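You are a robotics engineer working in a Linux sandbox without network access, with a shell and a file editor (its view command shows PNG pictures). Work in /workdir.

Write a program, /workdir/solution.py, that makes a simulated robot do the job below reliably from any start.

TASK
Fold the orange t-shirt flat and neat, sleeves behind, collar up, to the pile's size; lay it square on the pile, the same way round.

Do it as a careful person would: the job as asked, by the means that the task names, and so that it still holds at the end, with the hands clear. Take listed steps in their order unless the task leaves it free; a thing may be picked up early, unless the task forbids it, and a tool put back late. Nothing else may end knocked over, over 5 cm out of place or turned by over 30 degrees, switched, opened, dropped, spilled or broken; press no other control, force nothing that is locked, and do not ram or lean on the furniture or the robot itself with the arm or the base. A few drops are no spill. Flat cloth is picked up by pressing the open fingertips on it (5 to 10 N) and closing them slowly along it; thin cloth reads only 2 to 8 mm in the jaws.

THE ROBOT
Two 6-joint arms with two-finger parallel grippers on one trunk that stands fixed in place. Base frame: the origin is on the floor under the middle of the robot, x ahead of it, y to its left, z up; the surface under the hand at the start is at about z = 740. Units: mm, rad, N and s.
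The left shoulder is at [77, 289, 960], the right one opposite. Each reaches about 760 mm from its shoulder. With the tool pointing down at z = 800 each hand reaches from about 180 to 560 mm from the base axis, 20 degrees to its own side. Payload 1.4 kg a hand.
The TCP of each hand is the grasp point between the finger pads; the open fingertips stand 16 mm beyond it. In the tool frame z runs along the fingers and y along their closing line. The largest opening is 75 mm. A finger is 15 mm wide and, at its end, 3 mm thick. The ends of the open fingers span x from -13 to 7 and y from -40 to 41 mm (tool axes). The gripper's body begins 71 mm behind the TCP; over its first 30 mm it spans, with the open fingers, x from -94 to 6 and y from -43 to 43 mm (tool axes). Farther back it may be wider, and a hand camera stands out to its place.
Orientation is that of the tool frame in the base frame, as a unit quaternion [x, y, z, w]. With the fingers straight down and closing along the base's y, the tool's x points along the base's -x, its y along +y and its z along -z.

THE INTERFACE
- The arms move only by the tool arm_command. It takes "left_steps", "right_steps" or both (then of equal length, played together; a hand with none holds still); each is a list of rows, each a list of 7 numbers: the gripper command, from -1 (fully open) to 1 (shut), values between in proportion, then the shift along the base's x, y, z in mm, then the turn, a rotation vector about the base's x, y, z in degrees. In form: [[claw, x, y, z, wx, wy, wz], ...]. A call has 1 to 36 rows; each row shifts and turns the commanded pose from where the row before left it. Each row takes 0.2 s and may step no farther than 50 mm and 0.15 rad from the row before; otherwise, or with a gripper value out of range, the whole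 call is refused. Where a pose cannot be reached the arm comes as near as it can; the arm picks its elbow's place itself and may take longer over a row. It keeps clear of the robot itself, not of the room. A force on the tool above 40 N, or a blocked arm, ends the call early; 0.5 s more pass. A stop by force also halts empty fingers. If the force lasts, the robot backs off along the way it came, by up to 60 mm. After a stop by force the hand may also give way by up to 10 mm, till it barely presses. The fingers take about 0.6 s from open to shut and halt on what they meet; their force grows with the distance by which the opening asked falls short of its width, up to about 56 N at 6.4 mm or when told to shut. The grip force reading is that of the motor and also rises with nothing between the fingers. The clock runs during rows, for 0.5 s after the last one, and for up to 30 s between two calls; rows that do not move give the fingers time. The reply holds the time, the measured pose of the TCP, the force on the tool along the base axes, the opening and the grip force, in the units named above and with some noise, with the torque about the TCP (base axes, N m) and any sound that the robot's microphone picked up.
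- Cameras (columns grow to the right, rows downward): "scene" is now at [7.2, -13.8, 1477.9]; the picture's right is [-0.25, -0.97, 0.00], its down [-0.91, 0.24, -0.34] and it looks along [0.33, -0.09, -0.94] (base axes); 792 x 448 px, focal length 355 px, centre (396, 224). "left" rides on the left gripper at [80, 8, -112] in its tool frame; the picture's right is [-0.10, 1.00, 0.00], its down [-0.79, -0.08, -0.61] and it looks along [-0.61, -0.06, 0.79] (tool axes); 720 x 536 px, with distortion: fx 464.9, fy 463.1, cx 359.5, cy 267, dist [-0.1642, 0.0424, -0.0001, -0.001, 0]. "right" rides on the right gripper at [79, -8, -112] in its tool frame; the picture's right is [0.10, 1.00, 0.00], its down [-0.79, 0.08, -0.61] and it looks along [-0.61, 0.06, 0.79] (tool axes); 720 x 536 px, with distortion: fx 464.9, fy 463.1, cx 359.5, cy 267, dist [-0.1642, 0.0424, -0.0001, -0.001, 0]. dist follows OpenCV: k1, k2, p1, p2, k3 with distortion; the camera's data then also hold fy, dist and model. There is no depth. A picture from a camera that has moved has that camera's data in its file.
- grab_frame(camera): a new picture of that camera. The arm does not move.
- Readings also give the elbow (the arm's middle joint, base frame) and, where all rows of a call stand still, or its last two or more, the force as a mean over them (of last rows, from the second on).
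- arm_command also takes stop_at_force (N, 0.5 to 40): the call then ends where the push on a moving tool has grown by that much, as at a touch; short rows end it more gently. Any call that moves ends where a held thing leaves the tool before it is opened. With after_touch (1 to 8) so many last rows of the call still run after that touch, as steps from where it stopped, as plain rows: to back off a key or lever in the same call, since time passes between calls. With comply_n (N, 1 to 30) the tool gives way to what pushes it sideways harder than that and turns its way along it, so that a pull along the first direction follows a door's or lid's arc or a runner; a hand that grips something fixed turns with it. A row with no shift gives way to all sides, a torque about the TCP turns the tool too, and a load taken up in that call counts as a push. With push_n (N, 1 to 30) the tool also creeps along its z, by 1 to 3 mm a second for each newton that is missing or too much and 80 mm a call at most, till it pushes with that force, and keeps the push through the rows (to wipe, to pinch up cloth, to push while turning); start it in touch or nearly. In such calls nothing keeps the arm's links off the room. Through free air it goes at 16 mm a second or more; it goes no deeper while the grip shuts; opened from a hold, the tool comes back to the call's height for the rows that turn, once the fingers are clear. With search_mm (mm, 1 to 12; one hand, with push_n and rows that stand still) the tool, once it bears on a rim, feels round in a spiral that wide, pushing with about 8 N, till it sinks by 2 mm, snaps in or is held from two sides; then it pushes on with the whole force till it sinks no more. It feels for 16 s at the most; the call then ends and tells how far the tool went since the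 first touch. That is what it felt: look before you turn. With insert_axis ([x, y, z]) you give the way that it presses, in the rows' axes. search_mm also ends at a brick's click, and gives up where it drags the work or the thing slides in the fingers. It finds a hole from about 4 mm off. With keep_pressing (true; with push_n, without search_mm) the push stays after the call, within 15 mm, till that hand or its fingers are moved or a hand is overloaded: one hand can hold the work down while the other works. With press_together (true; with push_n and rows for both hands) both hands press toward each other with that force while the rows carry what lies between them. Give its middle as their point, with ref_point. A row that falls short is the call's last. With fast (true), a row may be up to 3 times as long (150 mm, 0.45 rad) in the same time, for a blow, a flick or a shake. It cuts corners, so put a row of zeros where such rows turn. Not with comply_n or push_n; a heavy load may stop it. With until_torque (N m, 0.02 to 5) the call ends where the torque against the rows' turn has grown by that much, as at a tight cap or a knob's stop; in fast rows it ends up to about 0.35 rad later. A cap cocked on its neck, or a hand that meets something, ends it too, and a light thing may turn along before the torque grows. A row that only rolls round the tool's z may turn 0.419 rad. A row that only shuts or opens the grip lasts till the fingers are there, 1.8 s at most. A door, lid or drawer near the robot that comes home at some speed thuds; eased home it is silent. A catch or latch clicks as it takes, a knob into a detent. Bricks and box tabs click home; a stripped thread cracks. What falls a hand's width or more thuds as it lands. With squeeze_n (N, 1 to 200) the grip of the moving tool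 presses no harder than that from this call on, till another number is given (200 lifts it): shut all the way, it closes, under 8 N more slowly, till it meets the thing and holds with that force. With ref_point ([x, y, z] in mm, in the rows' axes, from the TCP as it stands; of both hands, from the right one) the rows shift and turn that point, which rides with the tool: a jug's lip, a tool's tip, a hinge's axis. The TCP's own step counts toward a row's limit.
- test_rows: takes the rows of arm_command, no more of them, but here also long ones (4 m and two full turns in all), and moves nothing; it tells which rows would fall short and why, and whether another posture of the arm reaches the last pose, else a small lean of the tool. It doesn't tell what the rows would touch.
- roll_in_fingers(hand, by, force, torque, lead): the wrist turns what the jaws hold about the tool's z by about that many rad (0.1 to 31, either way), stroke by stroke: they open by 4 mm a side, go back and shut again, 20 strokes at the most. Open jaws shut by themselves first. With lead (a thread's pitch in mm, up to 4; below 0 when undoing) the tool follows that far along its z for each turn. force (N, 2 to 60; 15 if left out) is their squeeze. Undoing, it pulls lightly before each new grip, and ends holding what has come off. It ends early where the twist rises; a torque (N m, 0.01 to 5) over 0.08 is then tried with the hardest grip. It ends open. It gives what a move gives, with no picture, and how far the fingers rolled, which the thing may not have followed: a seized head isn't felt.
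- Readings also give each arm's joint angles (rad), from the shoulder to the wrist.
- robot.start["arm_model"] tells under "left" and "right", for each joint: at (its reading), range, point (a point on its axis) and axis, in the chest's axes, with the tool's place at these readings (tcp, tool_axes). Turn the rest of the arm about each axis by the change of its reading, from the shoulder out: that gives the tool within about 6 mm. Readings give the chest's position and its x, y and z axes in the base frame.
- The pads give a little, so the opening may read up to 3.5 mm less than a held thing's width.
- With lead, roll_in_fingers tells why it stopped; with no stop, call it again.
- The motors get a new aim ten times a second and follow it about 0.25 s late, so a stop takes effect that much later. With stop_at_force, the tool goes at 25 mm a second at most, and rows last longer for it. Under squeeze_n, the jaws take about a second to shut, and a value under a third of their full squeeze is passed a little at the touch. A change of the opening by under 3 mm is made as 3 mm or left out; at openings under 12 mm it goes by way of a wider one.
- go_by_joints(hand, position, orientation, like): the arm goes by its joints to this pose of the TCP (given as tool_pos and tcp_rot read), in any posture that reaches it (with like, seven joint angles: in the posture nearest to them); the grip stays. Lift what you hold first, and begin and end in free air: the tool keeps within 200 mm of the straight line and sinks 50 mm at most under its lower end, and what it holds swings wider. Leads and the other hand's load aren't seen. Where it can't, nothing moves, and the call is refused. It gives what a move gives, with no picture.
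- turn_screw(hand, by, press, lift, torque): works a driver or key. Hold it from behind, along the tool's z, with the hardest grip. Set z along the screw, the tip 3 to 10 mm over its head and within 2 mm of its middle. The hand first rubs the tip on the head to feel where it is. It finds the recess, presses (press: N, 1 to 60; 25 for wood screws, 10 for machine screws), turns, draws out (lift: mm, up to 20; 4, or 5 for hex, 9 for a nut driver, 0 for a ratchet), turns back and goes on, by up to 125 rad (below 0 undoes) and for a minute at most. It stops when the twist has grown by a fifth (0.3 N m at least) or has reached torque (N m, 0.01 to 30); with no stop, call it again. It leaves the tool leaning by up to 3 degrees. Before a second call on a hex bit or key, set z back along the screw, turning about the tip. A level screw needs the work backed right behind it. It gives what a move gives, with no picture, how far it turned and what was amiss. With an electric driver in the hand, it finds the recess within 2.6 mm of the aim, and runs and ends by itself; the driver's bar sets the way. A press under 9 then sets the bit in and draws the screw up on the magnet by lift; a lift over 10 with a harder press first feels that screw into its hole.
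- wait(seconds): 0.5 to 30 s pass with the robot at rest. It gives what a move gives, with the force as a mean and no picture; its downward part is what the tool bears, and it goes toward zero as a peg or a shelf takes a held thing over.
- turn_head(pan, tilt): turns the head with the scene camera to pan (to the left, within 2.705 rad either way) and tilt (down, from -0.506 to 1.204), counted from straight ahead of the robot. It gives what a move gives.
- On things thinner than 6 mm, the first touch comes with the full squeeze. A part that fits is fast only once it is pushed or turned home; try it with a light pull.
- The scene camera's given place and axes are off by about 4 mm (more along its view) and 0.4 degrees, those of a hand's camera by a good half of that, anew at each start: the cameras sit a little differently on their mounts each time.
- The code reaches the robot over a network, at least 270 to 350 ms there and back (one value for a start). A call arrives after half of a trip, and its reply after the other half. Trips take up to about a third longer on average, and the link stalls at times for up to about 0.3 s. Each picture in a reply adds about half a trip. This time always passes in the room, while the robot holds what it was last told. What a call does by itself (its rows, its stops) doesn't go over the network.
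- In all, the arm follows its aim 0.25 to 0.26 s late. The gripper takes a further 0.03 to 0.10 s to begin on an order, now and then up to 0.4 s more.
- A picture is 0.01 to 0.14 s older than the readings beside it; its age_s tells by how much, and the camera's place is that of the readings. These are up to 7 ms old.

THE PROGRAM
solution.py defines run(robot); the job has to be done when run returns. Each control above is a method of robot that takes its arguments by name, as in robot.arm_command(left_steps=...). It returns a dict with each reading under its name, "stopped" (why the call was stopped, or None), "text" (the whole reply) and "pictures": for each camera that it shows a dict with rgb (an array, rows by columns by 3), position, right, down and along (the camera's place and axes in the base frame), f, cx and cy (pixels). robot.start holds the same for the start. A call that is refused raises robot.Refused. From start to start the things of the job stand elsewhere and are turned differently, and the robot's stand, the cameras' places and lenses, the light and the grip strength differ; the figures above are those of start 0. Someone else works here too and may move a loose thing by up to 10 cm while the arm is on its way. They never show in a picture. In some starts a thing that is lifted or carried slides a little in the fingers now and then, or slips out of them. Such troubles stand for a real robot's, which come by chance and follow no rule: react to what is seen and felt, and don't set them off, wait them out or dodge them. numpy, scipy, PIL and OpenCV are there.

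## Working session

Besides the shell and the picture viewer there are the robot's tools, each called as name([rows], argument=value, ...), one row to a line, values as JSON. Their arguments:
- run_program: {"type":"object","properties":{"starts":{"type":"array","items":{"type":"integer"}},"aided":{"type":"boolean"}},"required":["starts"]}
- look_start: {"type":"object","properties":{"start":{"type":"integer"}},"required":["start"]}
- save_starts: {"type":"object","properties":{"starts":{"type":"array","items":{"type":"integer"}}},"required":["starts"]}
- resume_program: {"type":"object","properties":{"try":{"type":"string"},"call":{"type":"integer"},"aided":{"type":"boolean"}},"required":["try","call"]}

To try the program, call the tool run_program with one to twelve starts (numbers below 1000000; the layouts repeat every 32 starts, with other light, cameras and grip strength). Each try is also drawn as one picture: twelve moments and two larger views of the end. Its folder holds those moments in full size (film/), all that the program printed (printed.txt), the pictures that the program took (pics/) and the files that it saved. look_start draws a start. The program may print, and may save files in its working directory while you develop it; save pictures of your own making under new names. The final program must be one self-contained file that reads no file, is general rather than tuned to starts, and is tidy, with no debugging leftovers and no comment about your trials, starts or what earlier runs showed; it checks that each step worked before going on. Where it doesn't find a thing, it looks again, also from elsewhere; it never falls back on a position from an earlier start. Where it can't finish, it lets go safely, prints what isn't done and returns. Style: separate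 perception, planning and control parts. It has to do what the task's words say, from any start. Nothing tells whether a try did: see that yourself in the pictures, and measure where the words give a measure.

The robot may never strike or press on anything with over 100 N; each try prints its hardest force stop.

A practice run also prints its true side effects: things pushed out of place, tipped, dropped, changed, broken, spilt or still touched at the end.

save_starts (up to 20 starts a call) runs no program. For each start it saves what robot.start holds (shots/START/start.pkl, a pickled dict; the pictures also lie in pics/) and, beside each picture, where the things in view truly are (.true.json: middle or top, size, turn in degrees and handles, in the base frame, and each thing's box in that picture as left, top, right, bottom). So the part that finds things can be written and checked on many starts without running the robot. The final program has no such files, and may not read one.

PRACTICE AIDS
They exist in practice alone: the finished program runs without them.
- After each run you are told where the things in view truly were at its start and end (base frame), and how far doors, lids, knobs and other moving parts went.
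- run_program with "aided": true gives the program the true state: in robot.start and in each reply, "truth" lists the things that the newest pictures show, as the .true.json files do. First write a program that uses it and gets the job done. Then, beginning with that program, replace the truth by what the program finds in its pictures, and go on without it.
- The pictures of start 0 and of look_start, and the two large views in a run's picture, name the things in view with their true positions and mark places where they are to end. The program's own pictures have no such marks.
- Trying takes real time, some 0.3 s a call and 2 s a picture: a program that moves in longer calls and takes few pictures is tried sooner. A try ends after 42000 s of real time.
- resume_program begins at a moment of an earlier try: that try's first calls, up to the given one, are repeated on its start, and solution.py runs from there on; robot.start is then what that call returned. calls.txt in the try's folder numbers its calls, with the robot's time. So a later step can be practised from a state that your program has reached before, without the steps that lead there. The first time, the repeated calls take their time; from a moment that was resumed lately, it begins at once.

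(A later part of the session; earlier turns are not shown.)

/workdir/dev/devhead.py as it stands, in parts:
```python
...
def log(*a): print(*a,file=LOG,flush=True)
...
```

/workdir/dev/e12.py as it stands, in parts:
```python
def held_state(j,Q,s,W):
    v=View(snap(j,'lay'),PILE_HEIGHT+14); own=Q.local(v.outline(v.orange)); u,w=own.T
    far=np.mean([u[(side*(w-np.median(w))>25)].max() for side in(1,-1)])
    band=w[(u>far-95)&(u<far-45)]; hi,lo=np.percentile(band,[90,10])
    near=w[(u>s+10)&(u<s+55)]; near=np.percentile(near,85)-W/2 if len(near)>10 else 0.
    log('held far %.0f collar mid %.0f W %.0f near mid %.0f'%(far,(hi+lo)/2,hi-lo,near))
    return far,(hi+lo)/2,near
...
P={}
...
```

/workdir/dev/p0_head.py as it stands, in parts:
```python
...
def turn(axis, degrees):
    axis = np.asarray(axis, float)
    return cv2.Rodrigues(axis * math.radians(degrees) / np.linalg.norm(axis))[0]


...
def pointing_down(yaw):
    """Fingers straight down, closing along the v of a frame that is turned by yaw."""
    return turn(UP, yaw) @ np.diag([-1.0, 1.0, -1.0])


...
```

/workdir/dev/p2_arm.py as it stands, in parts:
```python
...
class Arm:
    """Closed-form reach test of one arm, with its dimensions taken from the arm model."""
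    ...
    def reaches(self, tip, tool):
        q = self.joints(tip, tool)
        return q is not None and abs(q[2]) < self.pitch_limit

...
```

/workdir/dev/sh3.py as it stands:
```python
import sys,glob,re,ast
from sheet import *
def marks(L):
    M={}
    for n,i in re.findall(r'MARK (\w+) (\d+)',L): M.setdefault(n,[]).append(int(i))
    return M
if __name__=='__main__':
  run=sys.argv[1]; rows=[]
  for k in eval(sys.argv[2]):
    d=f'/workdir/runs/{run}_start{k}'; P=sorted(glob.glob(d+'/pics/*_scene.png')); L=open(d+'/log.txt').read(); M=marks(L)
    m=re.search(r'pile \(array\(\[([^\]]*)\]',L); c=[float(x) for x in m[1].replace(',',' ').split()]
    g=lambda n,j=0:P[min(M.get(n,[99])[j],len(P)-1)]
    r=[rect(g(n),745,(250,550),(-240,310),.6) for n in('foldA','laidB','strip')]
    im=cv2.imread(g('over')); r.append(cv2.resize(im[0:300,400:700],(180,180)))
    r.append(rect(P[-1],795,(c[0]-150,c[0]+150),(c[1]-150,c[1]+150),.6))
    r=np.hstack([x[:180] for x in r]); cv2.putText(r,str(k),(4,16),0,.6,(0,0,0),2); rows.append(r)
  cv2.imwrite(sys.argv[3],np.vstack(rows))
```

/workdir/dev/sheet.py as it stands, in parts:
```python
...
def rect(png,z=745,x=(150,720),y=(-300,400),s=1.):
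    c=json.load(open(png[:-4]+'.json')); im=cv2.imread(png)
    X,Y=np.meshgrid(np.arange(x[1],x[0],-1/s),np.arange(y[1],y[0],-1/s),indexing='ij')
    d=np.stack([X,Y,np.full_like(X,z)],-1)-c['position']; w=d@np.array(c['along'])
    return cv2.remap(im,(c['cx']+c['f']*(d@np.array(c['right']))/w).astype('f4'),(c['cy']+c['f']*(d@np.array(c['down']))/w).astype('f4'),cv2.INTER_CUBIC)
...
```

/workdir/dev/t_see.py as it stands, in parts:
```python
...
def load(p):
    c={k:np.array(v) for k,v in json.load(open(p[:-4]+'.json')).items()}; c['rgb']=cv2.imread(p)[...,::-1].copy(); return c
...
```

run_program(starts=[29,24,13,6,22,11,3,4,8,25,1,19], aided=true)

```text
start 29: the program ran to its end; ended at 92 s after 42 calls; force stops 0; side effects: none; picture: runs/017_start29/film.png
truly, at the start (base frame, mm): orange t-shirt middle [436.0, 47.0, 742.0], its own corners (two of the hem, then the upper outer ends) [[200.0, 207.0, 742.0], [210.0, -126.0, 742.0], [558.0, -202.0, 743.0], [544.0, 303.0, 743.0]], the middle of its top edge [639.0, 53.0, 742.0], 100% lying open; folded blue t-shirt middle [373.0, -344.0, 771.0], turned -98.0 degrees; folded white t-shirt middle [371.0, -346.0, 750.0], turned -101.0 degrees
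truly, at the end (base frame, mm): orange t-shirt middle [365.0, -339.0, 797.0], its own corners (two of the hem, then the upper outer ends) [[484.0, -363.0, 801.0], [467.0, -350.0, 793.0], [405.0, -299.0, 797.0], [409.0, -361.0, 801.0]], the middle of its top edge [470.0, -349.0, 804.0], 22% lying open; folded blue t-shirt middle [373.0, -344.0, 771.0], turned -98.0 degrees; folded white t-shirt middle [371.0, -346.0, 750.0], turned -101.0 degrees
truly, parts that move: washing machine start button slides from 0 (shut) to 2 (open) mm: -0 at the start, -0 to -0 on the way, -0 at the end

start 24: the program ran to its end; ended at 111 s after 50 calls; force stops 0; side effects: none; picture: runs/017_start24/film.png
truly, at the start (base frame, mm): orange t-shirt middle [471.0, 95.0, 742.0], its own corners (two of the hem, then the upper outer ends) [[231.0, 249.0, 742.0], [249.0, -84.0, 742.0], [599.0, -151.0, 743.0], [572.0, 353.0, 743.0]], the middle of its top edge [674.0, 106.0, 742.0], 100% lying open; folded blue t-shirt middle [413.0, -346.0, 771.0], turned -94.0 degrees; folded white t-shirt middle [411.0, -346.0, 750.0], turned -97.0 degrees
truly, at the end (base frame, mm): orange t-shirt middle [412.0, -343.0, 799.0], its own corners (two of the hem, then the upper outer ends) [[511.0, -363.0, 794.0], [496.0, -355.0, 790.0], [466.0, -293.0, 790.0], [464.0, -366.0, 793.0]], the middle of its top edge [522.0, -346.0, 802.0], 24% lying open; folded blue t-shirt middle [413.0, -346.0, 771.0], turned -94.0 degrees; folded white t-shirt middle [411.0, -346.0, 750.0], turned -97.0 degrees

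start 13: the program ran to its end; ended at 91 s after 43 calls; force stops 0; side effects: none; picture: runs/017_start13/film.png
truly, at the start (base frame, mm): orange t-shirt middle [438.0, -16.0, 742.0], its own corners (two of the hem, then the upper outer ends) [[211.0, 156.0, 742.0], [203.0, -177.0, 742.0], [547.0, -271.0, 743.0], [559.0, 233.0, 743.0]], the middle of its top edge [641.0, -21.0, 742.0], 100% lying open; folded blue t-shirt middle [293.0, -383.0, 771.0], turned -85.0 degrees; folded white t-shirt middle [294.0, -377.0, 750.0], turned -88.0 degrees
truly, at the end (base frame, mm): orange t-shirt middle [282.0, -379.0, 797.0], its own corners (two of the hem, then the upper outer ends) [[384.0, -364.0, 794.0], [385.0, -411.0, 790.0], [313.0, -363.0, 797.0], [337.0, -388.0, 787.0]], the middle of its top edge [388.0, -359.0, 796.0], 23% lying open; folded blue t-shirt middle [293.0, -383.0, 771.0], turned -85.0 degrees; folded white t-shirt middle [294.0, -377.0, 750.0], turned -88.0 degrees
truly, parts that move: washing machine start button slides from 0 (shut) to 2 (open) mm: -0 at the start, -0 to -0 on the way, -0 at the end

start 6: the program ran to its end; ended at 97 s after 46 calls; force stops 0; side effects: none; picture: runs/017_start6/film.png
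truly, at the start (base frame, mm): orange t-shirt middle [462.0, 21.0, 742.0], its own corners (two of the hem, then the upper outer ends) [[221.0, 173.0, 742.0], [241.0, -159.0, 742.0], [592.0, -224.0, 743.0], [561.0, 280.0, 743.0]], the middle of its top edge [665.0, 33.0, 742.0], 100% lying open; folded blue t-shirt middle [299.0, -353.0, 771.0], turned -94.0 degrees; folded white t-shirt middle [297.0, -354.0, 750.0], turned -96.0 degrees
truly, at the end (base frame, mm): orange t-shirt middle [294.0, -350.0, 796.0], its own corners (two of the hem, then the upper outer ends) [[398.0, -333.0, 788.0], [383.0, -360.0, 795.0], [355.0, -311.0, 800.0], [323.0, -386.0, 794.0]], the middle of its top edge [406.0, -370.0, 798.0], 25% lying open; folded blue t-shirt middle [299.0, -353.0, 771.0], turned -94.0 degrees; folded white t-shirt middle [297.0, -354.0, 750.0], turned -96.0 degrees
truly, parts that move: washing machine start button slides from 0 (shut) to 2 (open) mm: -0 at the start, -0 to -0 on the way, -0 at the end

start 22: the program ran to its end; ended at 120 s after 52 calls; force stops 0; side effects: none; picture: runs/017_start22/film.png
truly, at the start (base frame, mm): orange t-shirt middle [449.0, 69.0, 742.0], its own corners (two of the hem, then the upper outer ends) [[246.0, 269.0, 742.0], [195.0, -60.0, 742.0], [524.0, -198.0, 743.0], [601.0, 301.0, 743.0]], the middle of its top edge [650.0, 38.0, 742.0], 100% lying open; folded blue t-shirt middle [321.0, -323.0, 771.0], turned -84.0 degrees; folded white t-shirt middle [321.0, -316.0, 750.0], turned -87.0 degrees
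truly, at the end (base frame, mm): orange t-shirt middle [355.0, -308.0, 786.0], its own corners (two of the hem, then the upper outer ends) [[396.0, -363.0, 778.0], [258.0, -399.0, 785.0], [410.0, -302.0, 760.0], [528.0, -329.0, 741.0]], the middle of its top edge [478.0, -313.0, 746.0], 29% lying open; folded blue t-shirt middle [269.0, -319.0, 771.0], turned -87.0 degrees; folded white t-shirt middle [287.0, -314.0, 750.0], turned -88.0 degrees

start 11: the program ran to its end; ended at 117 s after 51 calls; force stops 0; side effects: none; picture: runs/017_start11/film.png
truly, at the start (base frame, mm): orange t-shirt middle [578.0, 107.0, 742.0], its own corners (two of the hem, then the upper outer ends) [[324.0, 236.0, 742.0], [374.0, -93.0, 742.0], [730.0, -125.0, 743.0], [654.0, 373.0, 743.0]], the middle of its top edge [779.0, 137.0, 742.0], 100% lying open; folded blue t-shirt middle [503.0, -341.0, 771.0], turned -77.0 degrees; folded white t-shirt middle [502.0, -332.0, 750.0], turned -80.0 degrees
truly, at the end (base frame, mm): orange t-shirt middle [496.0, -341.0, 796.0], its own corners (two of the hem, then the upper outer ends) [[617.0, -324.0, 793.0], [586.0, -315.0, 794.0], [545.0, -278.0, 801.0], [517.0, -374.0, 805.0]], the middle of its top edge [592.0, -297.0, 801.0], 24% lying open; folded blue t-shirt middle [503.0, -341.0, 771.0], turned -77.0 degrees; folded white t-shirt middle [502.0, -332.0, 750.0], turned -80.0 degrees

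start 3: the program ran to its end; ended at 122 s after 52 calls; force stops 0; side effects: none; picture: runs/017_start3/film.png
truly, at the start (base frame, mm): orange t-shirt middle [537.0, 82.0, 742.0], its own corners (two of the hem, then the upper outer ends) [[313.0, 257.0, 742.0], [299.0, -75.0, 742.0], [642.0, -175.0, 743.0], [662.0, 329.0, 743.0]], the middle of its top edge [740.0, 73.0, 742.0], 100% lying open; folded blue t-shirt middle [407.0, -243.0, 771.0], turned -99.0 degrees; folded white t-shirt middle [405.0, -245.0, 750.0], turned -101.0 degrees
truly, at the end (base frame, mm): orange t-shirt middle [403.0, -221.0, 798.0], its own corners (two of the hem, then the upper outer ends) [[476.0, -310.0, 784.0], [479.0, -268.0, 800.0], [482.0, -194.0, 794.0], [502.0, -223.0, 798.0]], the middle of its top edge [514.0, -211.0, 799.0], 23% lying open; folded blue t-shirt middle [407.0, -243.0, 771.0], turned -99.0 degrees; folded white t-shirt middle [405.0, -245.0, 750.0], turned -101.0 degrees

start 4: the program ran to its end; ended at 118 s after 53 calls; force stops 0; side effects: none; picture: runs/017_start4/film.png
truly, at the start (base frame, mm): orange t-shirt middle [424.0, 20.0, 742.0], its own corners (two of the hem, then the upper outer ends) [[199.0, 194.0, 742.0], [187.0, -139.0, 742.0], [530.0, -237.0, 743.0], [548.0, 268.0, 743.0]], the middle of its top edge [627.0, 12.0, 742.0], 100% lying open; folded blue t-shirt middle [435.0, -399.0, 771.0], turned -93.0 degrees; folded white t-shirt middle [433.0, -399.0, 750.0], turned -95.0 degrees
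truly, at the end (base frame, mm): orange t-shirt middle [425.0, -397.0, 795.0], its own corners (two of the hem, then the upper outer ends) [[537.0, -394.0, 802.0], [533.0, -438.0, 792.0], [462.0, -351.0, 794.0], [468.0, -429.0, 791.0]], the middle of its top edge [531.0, -405.0, 811.0], 27% lying open; folded blue t-shirt middle [434.0, -399.0, 771.0], turned -93.0 degrees; folded white t-shirt middle [433.0, -399.0, 750.0], turned -95.0 degrees
truly, parts that move: washing machine start button slides from 0 (shut) to 2 (open) mm: -0 at the start, -0 to -0 on the way, -0 at the end

start 8: the program ran to its end; ended at 118 s after 52 calls; force stops 0; side effects: none; picture: runs/017_start8/film.png
truly, at the start (base frame, mm): orange t-shirt middle [496.0, -72.0, 742.0], its own corners (two of the hem, then the upper outer ends) [[284.0, 119.0, 742.0], [248.0, -212.0, 742.0], [582.0, -335.0, 743.0], [638.0, 166.0, 743.0]], the middle of its top edge [698.0, -94.0, 742.0], 100% lying open; folded blue t-shirt middle [443.0, -500.0, 771.0], turned -113.0 degrees; folded white t-shirt middle [441.0, -492.0, 750.0], turned -116.0 degrees
truly, at the end (base frame, mm): orange t-shirt middle [458.0, -502.0, 799.0], its own corners (two of the hem, then the upper outer ends) [[545.0, -569.0, 778.0], [488.0, -610.0, 786.0], [545.0, -584.0, 784.0], [581.0, -479.0, 775.0]], the middle of its top edge [544.0, -534.0, 808.0], 27% lying open; folded blue t-shirt middle [443.0, -500.0, 771.0], turned -113.0 degrees; folded white t-shirt middle [441.0, -492.0, 750.0], turned -116.0 degrees

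start 25: the program ran to its end; ended at 120 s after 52 calls; force stops 0; side effects: none; picture: runs/017_start25/film.png
truly, at the start (base frame, mm): orange t-shirt middle [434.0, 24.0, 742.0], its own corners (two of the hem, then the upper outer ends) [[230.0, 223.0, 742.0], [180.0, -106.0, 742.0], [510.0, -243.0, 743.0], [585.0, 256.0, 743.0]], the middle of its top edge [635.0, -7.0, 742.0], 100% lying open; folded blue t-shirt middle [324.0, -404.0, 771.0], turned -107.0 degrees; folded white t-shirt middle [322.0, -400.0, 750.0], turned -109.0 degrees
truly, at the end (base frame, mm): orange t-shirt middle [329.0, -373.0, 793.0], its own corners (two of the hem, then the upper outer ends) [[425.0, -421.0, 783.0], [328.0, -513.0, 780.0], [293.0, -456.0, 797.0], [468.0, -355.0, 741.0]], the middle of its top edge [359.0, -461.0, 784.0], 29% lying open; folded blue t-shirt middle [323.0, -404.0, 771.0], turned -106.0 degrees; folded white t-shirt middle [322.0, -400.0, 750.0], turned -109.0 degrees
truly, parts that move: washing machine start button slides from 0 (shut) to 2 (open) mm: -0 at the start, -0 to -0 on the way, -0 at the end

start 1: the program ran to its end; ended at 114 s after 48 calls; force stops 0; side effects: none; picture: runs/017_start1/film.png
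truly, at the start (base frame, mm): orange t-shirt middle [482.0, 81.0, 742.0], its own corners (two of the hem, then the upper outer ends) [[282.0, 284.0, 742.0], [226.0, -45.0, 742.0], [553.0, -187.0, 743.0], [637.0, 310.0, 743.0]], the middle of its top edge [682.0, 47.0, 742.0], 100% lying open; folded blue t-shirt middle [368.0, -380.0, 771.0], turned -91.0 degrees; folded white t-shirt middle [366.0, -378.0, 750.0], turned -94.0 degrees
truly, at the end (base frame, mm): orange t-shirt middle [363.0, -386.0, 797.0], its own corners (two of the hem, then the upper outer ends) [[455.0, -363.0, 802.0], [480.0, -387.0, 783.0], [472.0, -387.0, 791.0], [397.0, -419.0, 795.0]], the middle of its top edge [452.0, -401.0, 797.0], 24% lying open; folded blue t-shirt middle [368.0, -380.0, 771.0], turned -91.0 degrees; folded white t-shirt middle [366.0, -378.0, 750.0], turned -94.0 degrees

start 19: the program ran to its end; ended at 102 s after 47 calls; force stops 0; side effects: none; picture: runs/017_start19/film.png
truly, at the start (base frame, mm): orange t-shirt middle [404.0, 3.0, 742.0], its own corners (two of the hem, then the upper outer ends) [[172.0, 168.0, 742.0], [173.0, -165.0, 742.0], [520.0, -249.0, 743.0], [518.0, 256.0, 743.0]], the middle of its top edge [607.0, 4.0, 742.0], 100% lying open; folded blue t-shirt middle [302.0, -484.0, 771.0], turned -81.0 degrees; folded white t-shirt middle [302.0, -475.0, 750.0], turned -84.0 degrees
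truly, at the end (base frame, mm): orange t-shirt middle [298.0, -488.0, 798.0], its own corners (two of the hem, then the upper outer ends) [[417.0, -473.0, 786.0], [396.0, -501.0, 795.0], [325.0, -429.0, 791.0], [340.0, -467.0, 794.0]], the middle of its top edge [402.0, -470.0, 795.0], 23% lying open; folded blue t-shirt middle [302.0, -484.0, 771.0], turned -81.0 degrees; folded white t-shirt middle [302.0, -475.0, 750.0], turned -84.0 degrees
```

```bash
cd /workdir/dev; python sh4.py "[('017',k,-1,795) for k in (29,24,13,6,22,11,3,4,8,25,1,19)]" /tmp/s2.png; cd ../runs; for k in 29 24 13 6 22 11 3 4 8 25 1 19; do L=017_start$k/log.txt; echo "$k A$(grep '^foldA' $L | sed 's/.*\] [0-9.]* [0-9.]* \[/[/') | $(grep '^half line' $L| cut -c11-) | $(grep '^got' $L) $(grep -c EMPTY $L) $(tail -1 $L | grep -o "top_z': [0-9]*")"; grep '^held' $L | sed 's/held far//; s/collar mid/c/; s/near mid/n/' | tr '\n' ';'; echo; done
```

```text
29 A[92. 82.] vB [81. 66.] | W 147 mid 1 print 3 | got 7 -2 w 7.6 0 top_z': 819
 242 c 6 W 167 n -1; 232 c 5 W 167 n 1;
24 A[86. 72.] vB [87. 76.] | W 146 mid -0 print 4 | got 3 -5 w 7.2 0 top_z': 824
 241 c 18 W 178 n 1; 242 c 12 W 178 n -3; 242 c 6 W 174 n -2; 231 c 7 W 174 n -2;
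13 A[92. 70.] vB [81. 78.] | W 158 mid 1 print -5 | got 5 -2 w 7.5 0 top_z': 826
 245 c -0 W 167 n -3; 225 c -1 W 168 n 0;
6 A[89. 81.] vB [84. 67.] | W 159 mid 1 print 2 | got 12 -3 w 6.9 0 top_z': 817
 234 c 24 W 167 n 23; 232 c -2 W 168 n -1; 231 c -3 W 167 n 2;
22 A[88. 88.] vB [85. 64.] | W 217 mid -7 print 31 | got 6 -6 w 5.2 1 top_z': 829
 304 c 35 W 212 n -73; 298 c 10 W 183 n -61; 299 c 8 W 166 n -48; 276 c 15 W 173 n 0;
11 A[81. 88.] vB [92. 64.] | W 145 mid 1 print 8 | got 9 -6 w 8.1 0 top_z': 817
 240 c 22 W 187 n 16; 245 c 6 W 188 n 1; 233 c 7 W 188 n -0;
3 A[88. 85.] vB [90. 75.] | W 167 mid 1 print 1 | got 11 -14 w 6.3 0 top_z': 822
 263 c 37 W 188 n 1; 250 c 21 W 196 n -22; 256 c 16 W 185 n -15; 230 c 27 W 182 n 6;
4 A[94. 81.] vB [84. 79.] | W 173 mid -0 print -6 | got 10 -5 w 4.3 0 top_z': 817
 244 c 11 W 191 n -3; 242 c 10 W 192 n -1; 243 c 7 W 194 n -1; 230 c 10 W 192 n -0;
8 A[87. 79.] vB [91. 81.] | W 175 mid -0 print -6 | got 3 -4 w 4.5 0 top_z': 831
 263 c 15 W 224 n -21; 257 c 20 W 244 n -6; 253 c 8 W 238 n -3; 233 c 13 W 246 n -11;
25 A[99. 77.] vB [79. 83.] | W 218 mid -6 print 13 | got 3 -7 w 7.9 1 top_z': 835
 232 c 31 W 240 n -27; 246 c 28 W 241 n -13; 242 c 49 W 178 n -10; 236 c 37 W 209 n 4;
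1 A[89. 78.] vB [89. 82.] | W 180 mid 1 print 0 | got 12 -4 w 4.2 0 top_z': 827
 248 c 25 W 158 n 22; 249 c -5 W 166 n 0; 229 c -5 W 168 n 2;
19 A[89. 78.] vB [84. 70.] | W 148 mid 1 print 5 | got 11 -6 w 8.0 0 top_z': 821
 249 c 15 W 176 n 16; 249 c -2 W 178 n 1; 232 c -3 W 178 n -31;
```

View /tmp/s2.png

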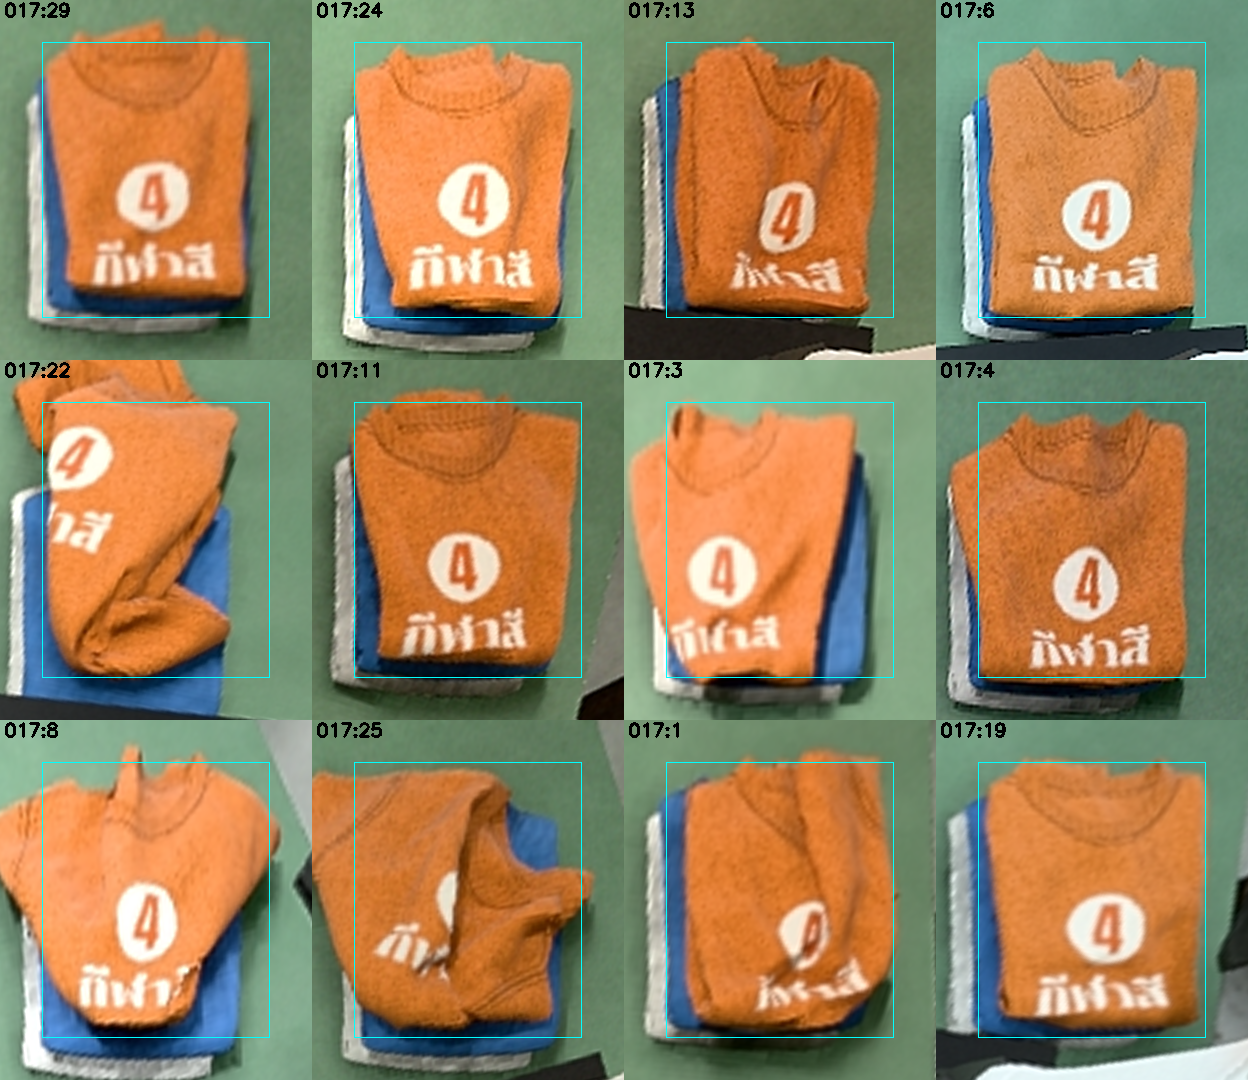

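```bash
cd /workdir/runs; for k in 22 25; do grep -B3 -A2 EMPTY 017_start$k/log.txt | cut -c1-230; done; echo; for k in 29 24 13 6 22 11 3 4 8 25 1 19; do echo "$k $(grep 'pinch<grip' 017_start$k/log.txt | sed -n 2p | cut -d'|' -f3)  $(grep '^shirt' 017_start$k/log.txt | tail -1 | cut -c14-50)"; done; cd ../dev; python - <<'E'
from sh3 import *
rows=[]
for k in [29,24,6,19,22,25]:
    d=f'/workdir/runs/017_start{k}'; P=sorted(glob.glob(d+'/pics/*_scene.png')); M=marks(open(d+'/log.txt').read())
    rows.append(np.hstack([rect(P[M[n][-1]],745,(270,600),(-240,320),.6) for n in('rotated','foldA','laidB','strip')]))
cv2.imwrite('/tmp/a.png',np.vstack(rows))
E
```

```text
bias [ -0. -20.   4.] 1.0
[698s t=47.5] hover<grip(3)  | l [474. 226. 763.] e[ 4. -1.  3.] r[-0. -1.  0.] F[ 1. -0.  1.] w45.5 g0.1 | r [ 487. -103.  758.] e[-3. -2. -2.] r[-1.  1.  0.] F[-5. -3. -0.] w43.9 g0.0
[802s t=51.2] pinch<grip(14)  | l [468. 226. 739.] e[19.  0. 22.] r[ 0. -4. -0.] F[ 3. -0.  9.] w2.6 g57.7 | r [489. -98. 739.] e[18.  3. 26.] r[ 0. -3.  0.] F[5. 2. 9.] w0.0 g10.7
EMPTY ['right']
[964s t=55.6] fold_side<make_strip(18)  | l [464. 227. 754.] e[-0.  0.  4.] r[ 0. -1.  0.] F[-8.  1.  2.] w2.6 g58.0 | r [482. -99. 755.] e[-2.  2.  5.] r[-0. -1.  0.] F[-11.  -6.   2.] w0.0 g10.2
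MARK laidB 4
bias [12. -7.  0.] 1.0
[679s t=45.9] hover<grip(3)  | l [459. 189. 765.] e[ 4. -2.  5.] r[-1. -1. -1.] F[ 2. -1.  1.] w44.7 g0.0 | r [ 493. -137.  763.] e[6. 0. 3.] r[0. 0. 1.] F[5. 2. 1.] w45.1 g0.0
[780s t=49.5] pinch<grip(14)  | l [452. 189. 738.] e[19. -2. 20.] r[ 0. -4. -1.] F[ 2. -1.  9.] w0.0 g0.3 | r [ 489. -137.  739.] e[26.  1. 24.] r[ 0. -4.  1.] F[6. 3. 8.] w3.5 g32.4
EMPTY ['left']
[955s t=53.9] fold_side<make_strip(18)  | l [450. 190. 753.] e[ 0. -1.  3.] r[ 0. -1.  0.] F[-8.  2.  2.] w0.0 g0.1 | r [ 483. -139.  754.] e[ 1. -2.  4.] r[-0. -0.  0.] F[-11.  -4.   1.] w3.5 g31.7
MARK laidB 4

29  r [ 447. -140.  739.] e[18.  0. 22.] r[ 0. -3.  0.] F[-2. -2. 10.] w3.4 g23.5  [ 421., -190.,  740.]), np.float64(88
24  r [ 459. -126.  742.] e[20. -0. 26.] r[ 0. -3.  0.] F[3. 1. 9.] w3.0 g56.9  [ 410., -179.,  740.]), np.float64(89
13  r [ 466. -143.  741.] e[21.  1. 25.] r[ 0. -4.  0.] F[ 2. -0.  7.] w3.1 g54.9  [ 414., -189.,  740.]), np.float64(88
6  r [ 446. -121.  743.] e[24.  1. 26.] r[ 1. -5. -0.] F[3. 1. 9.] w2.7 g59.2  [ 382., -185.,  740.]), np.float64(85
22  r [489. -98. 739.] e[18.  3. 26.] r[ 0. -3.  0.] F[5. 2. 9.] w0.0 g10.7  [ 442., -143.,  740.]), np.float64(94
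11  r [ 485. -110.  740.] e[21.  6. 26.] r[ 0. -4.  0.] F[-0.  0. 10.] w5.4 g5.9  [ 458., -173.,  740.]), np.float64(91
3  r [476. -27. 742.] e[16.  6. 31.] r[ 1. -4.  0.] F[-3. -2. 10.] w3.3 g23.1  [429., -80., 740.]), np.float64(91.9)
4  r [ 484. -134.  743.] e[24.  0. 28.] r[ 0. -4.  0.] F[3. 0. 8.] w3.1 g57.1  [ 401., -178.,  740.]), np.float64(85
8  r [ 478. -144.  741.] e[21.  3. 25.] r[ 0. -4.  1.] F[3. 1. 9.] w4.2 g17.6  [ 416., -189.,  740.]), np.float64(88
25  r [ 489. -137.  739.] e[26.  1. 24.] r[ 0. -4.  1.] F[6. 3. 8.] w3.5 g32.4  [ 414., -185.,  740.]), np.float64(92
1  r [ 473. -143.  741.] e[25.  2. 25.] r[ 0. -5.  0.] F[ 4.  1. 10.] w2.8 g59.2  [ 413., -201.,  740.]), np.float64(88
19  r [ 438. -150.  739.] e[20.  0. 21.] r[ 0. -4.  1.] F[5. 2. 8.] w3.3 g37.9  [ 388., -206.,  740.]), np.float64(83
```

View /tmp/a.png

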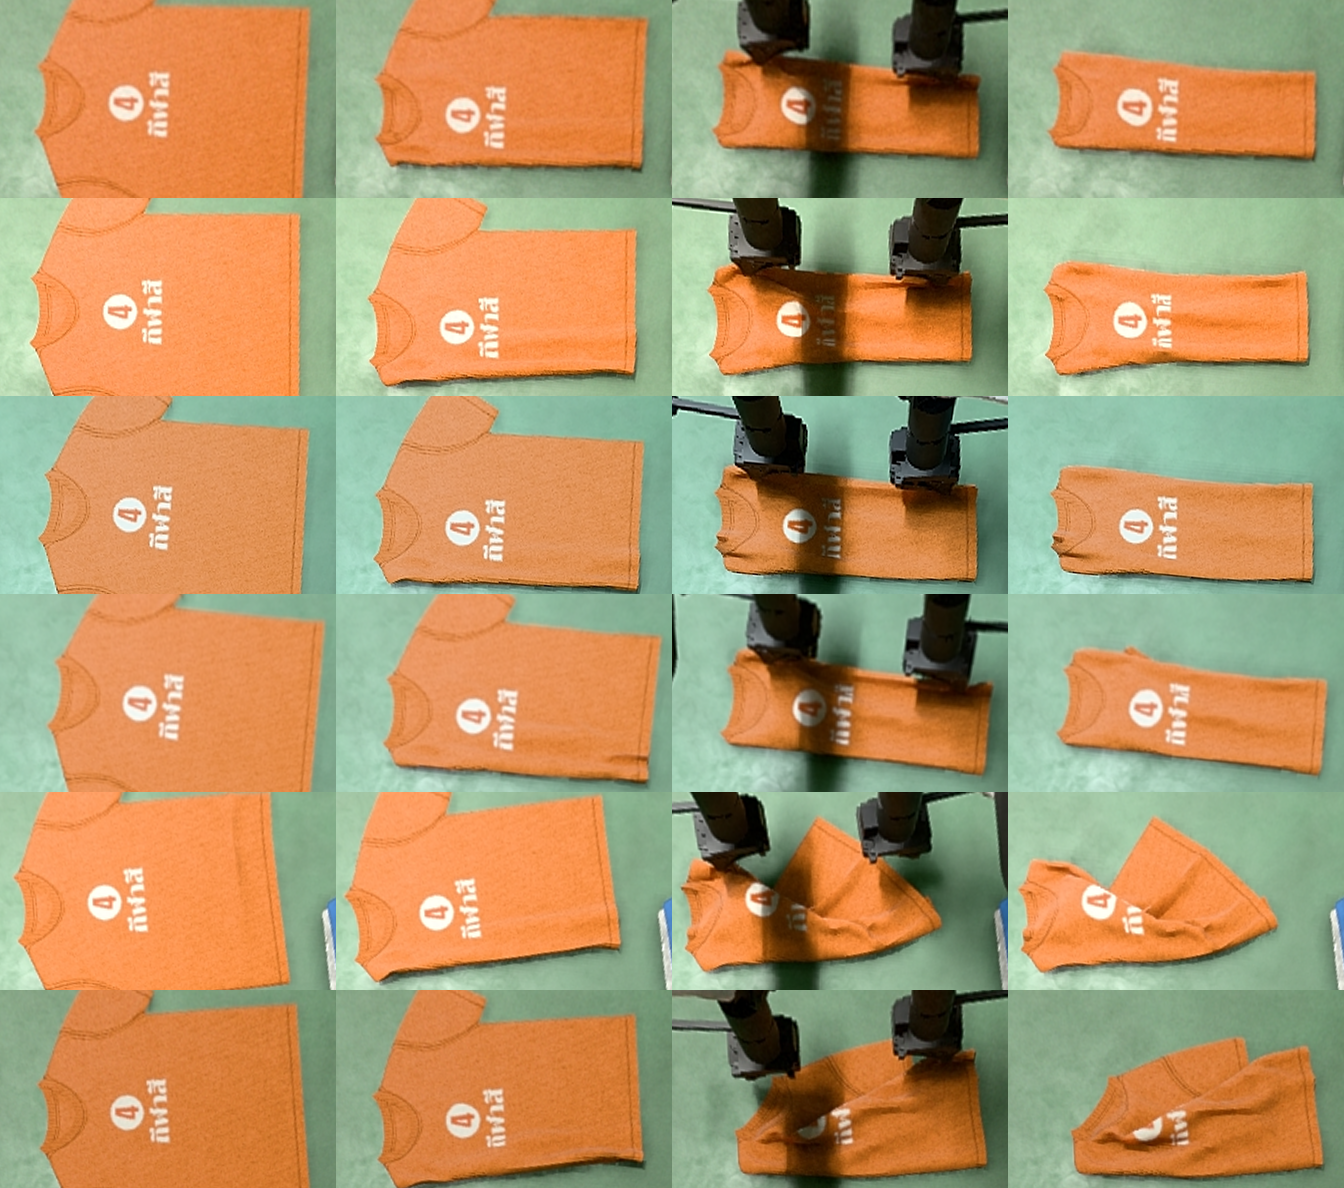

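```bash
cd /workdir/dev; python - <<'E'
import pickle,sys,numpy as np
exec(open('p0_head.py').read()); exec(open('p2_arm.py').read())
st=pickle.load(open('/workdir/shots/22/start.pkl','rb')); A=Arm(st['arm_model']['right'],np.array(st['chest position']))
for r in (130,150,170,200,230,260,300,400,430,450,470,480,490,500,520):
    out=[]
    for z in (715,755,890,1030):
        tip=np.array([60+r,-300,z]); ok=[t for t in range(-60,40) if A.reaches(tip,turn([0,1,0],t)@pointing_down(90))]
        out.append((min(ok),max(ok)) if ok else None)
    print(r,out)
E
cd ../runs; grep -h 'pinch<' 017_start{29,22,25,3,11}/log.txt | sed 's/F\[[^]]*\]//g' | cut -d' ' -f3- | cut -c1-175; for k in 29 24 13 6 22 11 3 4 8 25 1 19; do echo -n "$k:"; grep '^shirt' 017_start$k/log.txt | sed 's/shirt (array(//; s/np.float64//; s/, *740.\]),/]/' | tr '\n' ' '; echo; done
```

```text
130 [(-60, 39), (-60, 39), (-60, 37), None]
150 [(-60, 39), (-17, 39), (-60, 35), (-46, -22)]
170 [(-19, 39), (-21, 39), (-60, 33), (-60, -17)]
200 [(-26, 39), (-27, 39), (-58, 30), (-60, -12)]
230 [(-37, 39), (-34, 39), (-56, 28), (-60, -9)]
260 [(-41, 39), (-43, 39), (-58, 25), (-60, -8)]
300 [(-45, 39), (-50, 39), (-60, 21), (-60, -7)]
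400 [(-57, 26), (-60, 23), (-60, 10), (-60, -11)]
430 [(-60, 20), (-60, 19), (-60, 6), (-60, -13)]
450 [(-60, 15), (-60, 15), (-60, 4), (-60, -15)]
470 [(-60, 11), (-60, 10), (-60, 1), (-60, -16)]
480 [(-60, 8), (-60, 8), (-60, 0), (-60, -17)]
490 [(-60, 6), (-60, 5), (-60, -2), (-60, -19)]
500 [(-60, 4), (-60, 3), (-60, -4), (-60, -21)]
520 [(-60, -1), (-60, -1), (-60, -9), (-60, -25)]
pinch<grip(13)  | l [351. 177. 743.] e[-3.  1. 17.] r[ 1. -1.  0.]  w3.4 g32.0 | r [ 345. -133.  739.] e[-4.  2. 15.] r[-0.  1. -0.]  w3.0 g35.6
pinch<grip(13)  | l [489. 159. 744.] e[23. -3. 29.] r[-1. -5.  0.]  w3.0 g51.7 | r [ 447. -140.  739.] e[18.  0. 22.] r[ 0. -3.  0.]  w3.4 g23.5
pinch<hang_to_pile(17)  | l [279. 491. 898.] e[-1.  1. -2.] r[ 0. -0.  0.]  w30.0 g0.1 | r [413.  32. 746.] e[ 4. 10. 31.] r[ 2. -1.  0.]  w7.6 g51.8
pinch<grip(13)  | l [330. 209. 740.] e[-5. -1. 13.] r[1. 0. 0.]  w3.6 g22.2 | r [ 372. -120.  740.] e[-4.  4. 18.] r[ 0. -0. -0.]  w2.9 g58.3
pinch<grip(14)  | l [468. 226. 739.] e[19.  0. 22.] r[ 0. -4. -0.]  w2.6 g57.7 | r [489. -98. 739.] e[18.  3. 26.] r[ 0. -3.  0.]  w0.0 g10.7
pinch<hang_to_pile(17)  | l [280. 489. 898.] e[-0. -1. -2.] r[0. 0. 0.]  w29.6 g0.1 | r [435.  62. 741.] e[ 7. 11. 30.] r[ 2. -2.  0.]  w5.2 g13.9
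pinch<grip(13)  | l [314. 185. 740.] e[-2. -0. 13.] r[ 0. -1. -0.]  w3.7 g19.4 | r [ 349. -146.  740.] e[-0. -1. 15.] r[-1.  1. -0.]  w3.1 g51.3
pinch<grip(14)  | l [452. 189. 738.] e[19. -2. 20.] r[ 0. -4. -1.]  w0.0 g0.3 | r [ 489. -137.  739.] e[26.  1. 24.] r[ 0. -4.  1.]  w3.5 g32.4
pinch<hang_to_pile(17)  | l [282. 489. 899.] e[ 2. -1. -1.] r[ 0. -1.  0.]  w29.9 g0.0 | r [411. -12. 746.] e[ 9.  4. 29.] r[ 1. -1.  1.]  w7.9 g49.8
pinch<grip(13)  | l [326. 282. 742.] e[-7.  3. 14.] r[2. 1. 0.]  w4.1 g34.2 | r [354. -31. 742.] e[-3.  4. 22.] r[ 0. -0. -0.]  w3.0 g50.2
pinch<grip(14)  | l [475. 284. 742.] e[21.  1. 24.] r[ 1. -3. -0.]  w3.7 g49.7 | r [476. -27. 742.] e[16.  6. 31.] r[ 1. -4.  0.]  w3.3 g23.1
pinch<hang_to_pile(17)  | l [280. 490. 896.] e[ 0.  0. -4.] r[0. 0. 0.]  w29.6 g0.1 | r [422. 136. 749.] e[13. 11. 38.] r[ 3. -3. -0.]  w6.3 g8.7
pinch<grip(13)  | l [360. 181. 740.] e[-5.  2. 16.] r[1. 0. 0.]  w2.7 g52.0 | r [ 378. -114.  740.] e[-4.  4. 18.] r[-1. -0. -0.]  w3.0 g52.0
pinch<grip(14)  | l [524. 185. 743.] e[30. -0. 30.] r[ 0. -6.  0.]  w3.5 g23.4 | r [ 485. -110.  740.] e[21.  6. 26.] r[ 0. -4.  0.]  w5.4 g5.9
pinch<hang_to_pile(17)  | l [283. 491. 897.] e[ 3.  1. -3.] r[0. 0. 0.]  w30.5 g0.1 | r [441.  56. 747.] e[ 6. 12. 36.] r[ 2. -1.  0.]  w8.1 g45.7
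29:[211.,  41.] (2.2), 456, 335) [ 421., -190.] (88.0), 451, 336) 
24:[234.,  81.] (2.9), 449, 333) [ 410., -179.] (89.6), 450, 332) 
13:[206.,  -7.] (-1.4), 450, 334) [ 414., -189.] (88.1), 445, 332) 
6:[224.,   8.] (3.4), 441, 328) [ 382., -185.] (85.5), 437, 326) 
22:[223., 111.] (-8.6), 448, 331) [ 442., -143.] (94.7), 438, 330) 
11:[357.,  75.] (8.5), 455, 335) [ 431., -159.] (74.3), 448, 333) [ 458., -173.] (91.7), 449, 336) 
3:[309.,  98.] (-2.2), 449, 332) [429., -80.] (91.9), 443, 331) 
4:[186.,  38.] (-1.7), 449, 333) [ 401., -178.] (85.0), 438, 331) 
8:[266., -42.] (-6.0), 444, 330) [ 416., -189.] (88.5), 437, 329) 
25:[200.,  60.] (-8.7), 446, 331) [ 414., -185.] (92.9), 442, 330) 
1:[261., 121.] (-9.2), 451, 333) [ 413., -201.] (88.8), 447, 334) 
19:[192.,   5.] (0.6), 428, 333) [ 388., -206.] (83.8), 444, 332) 
```

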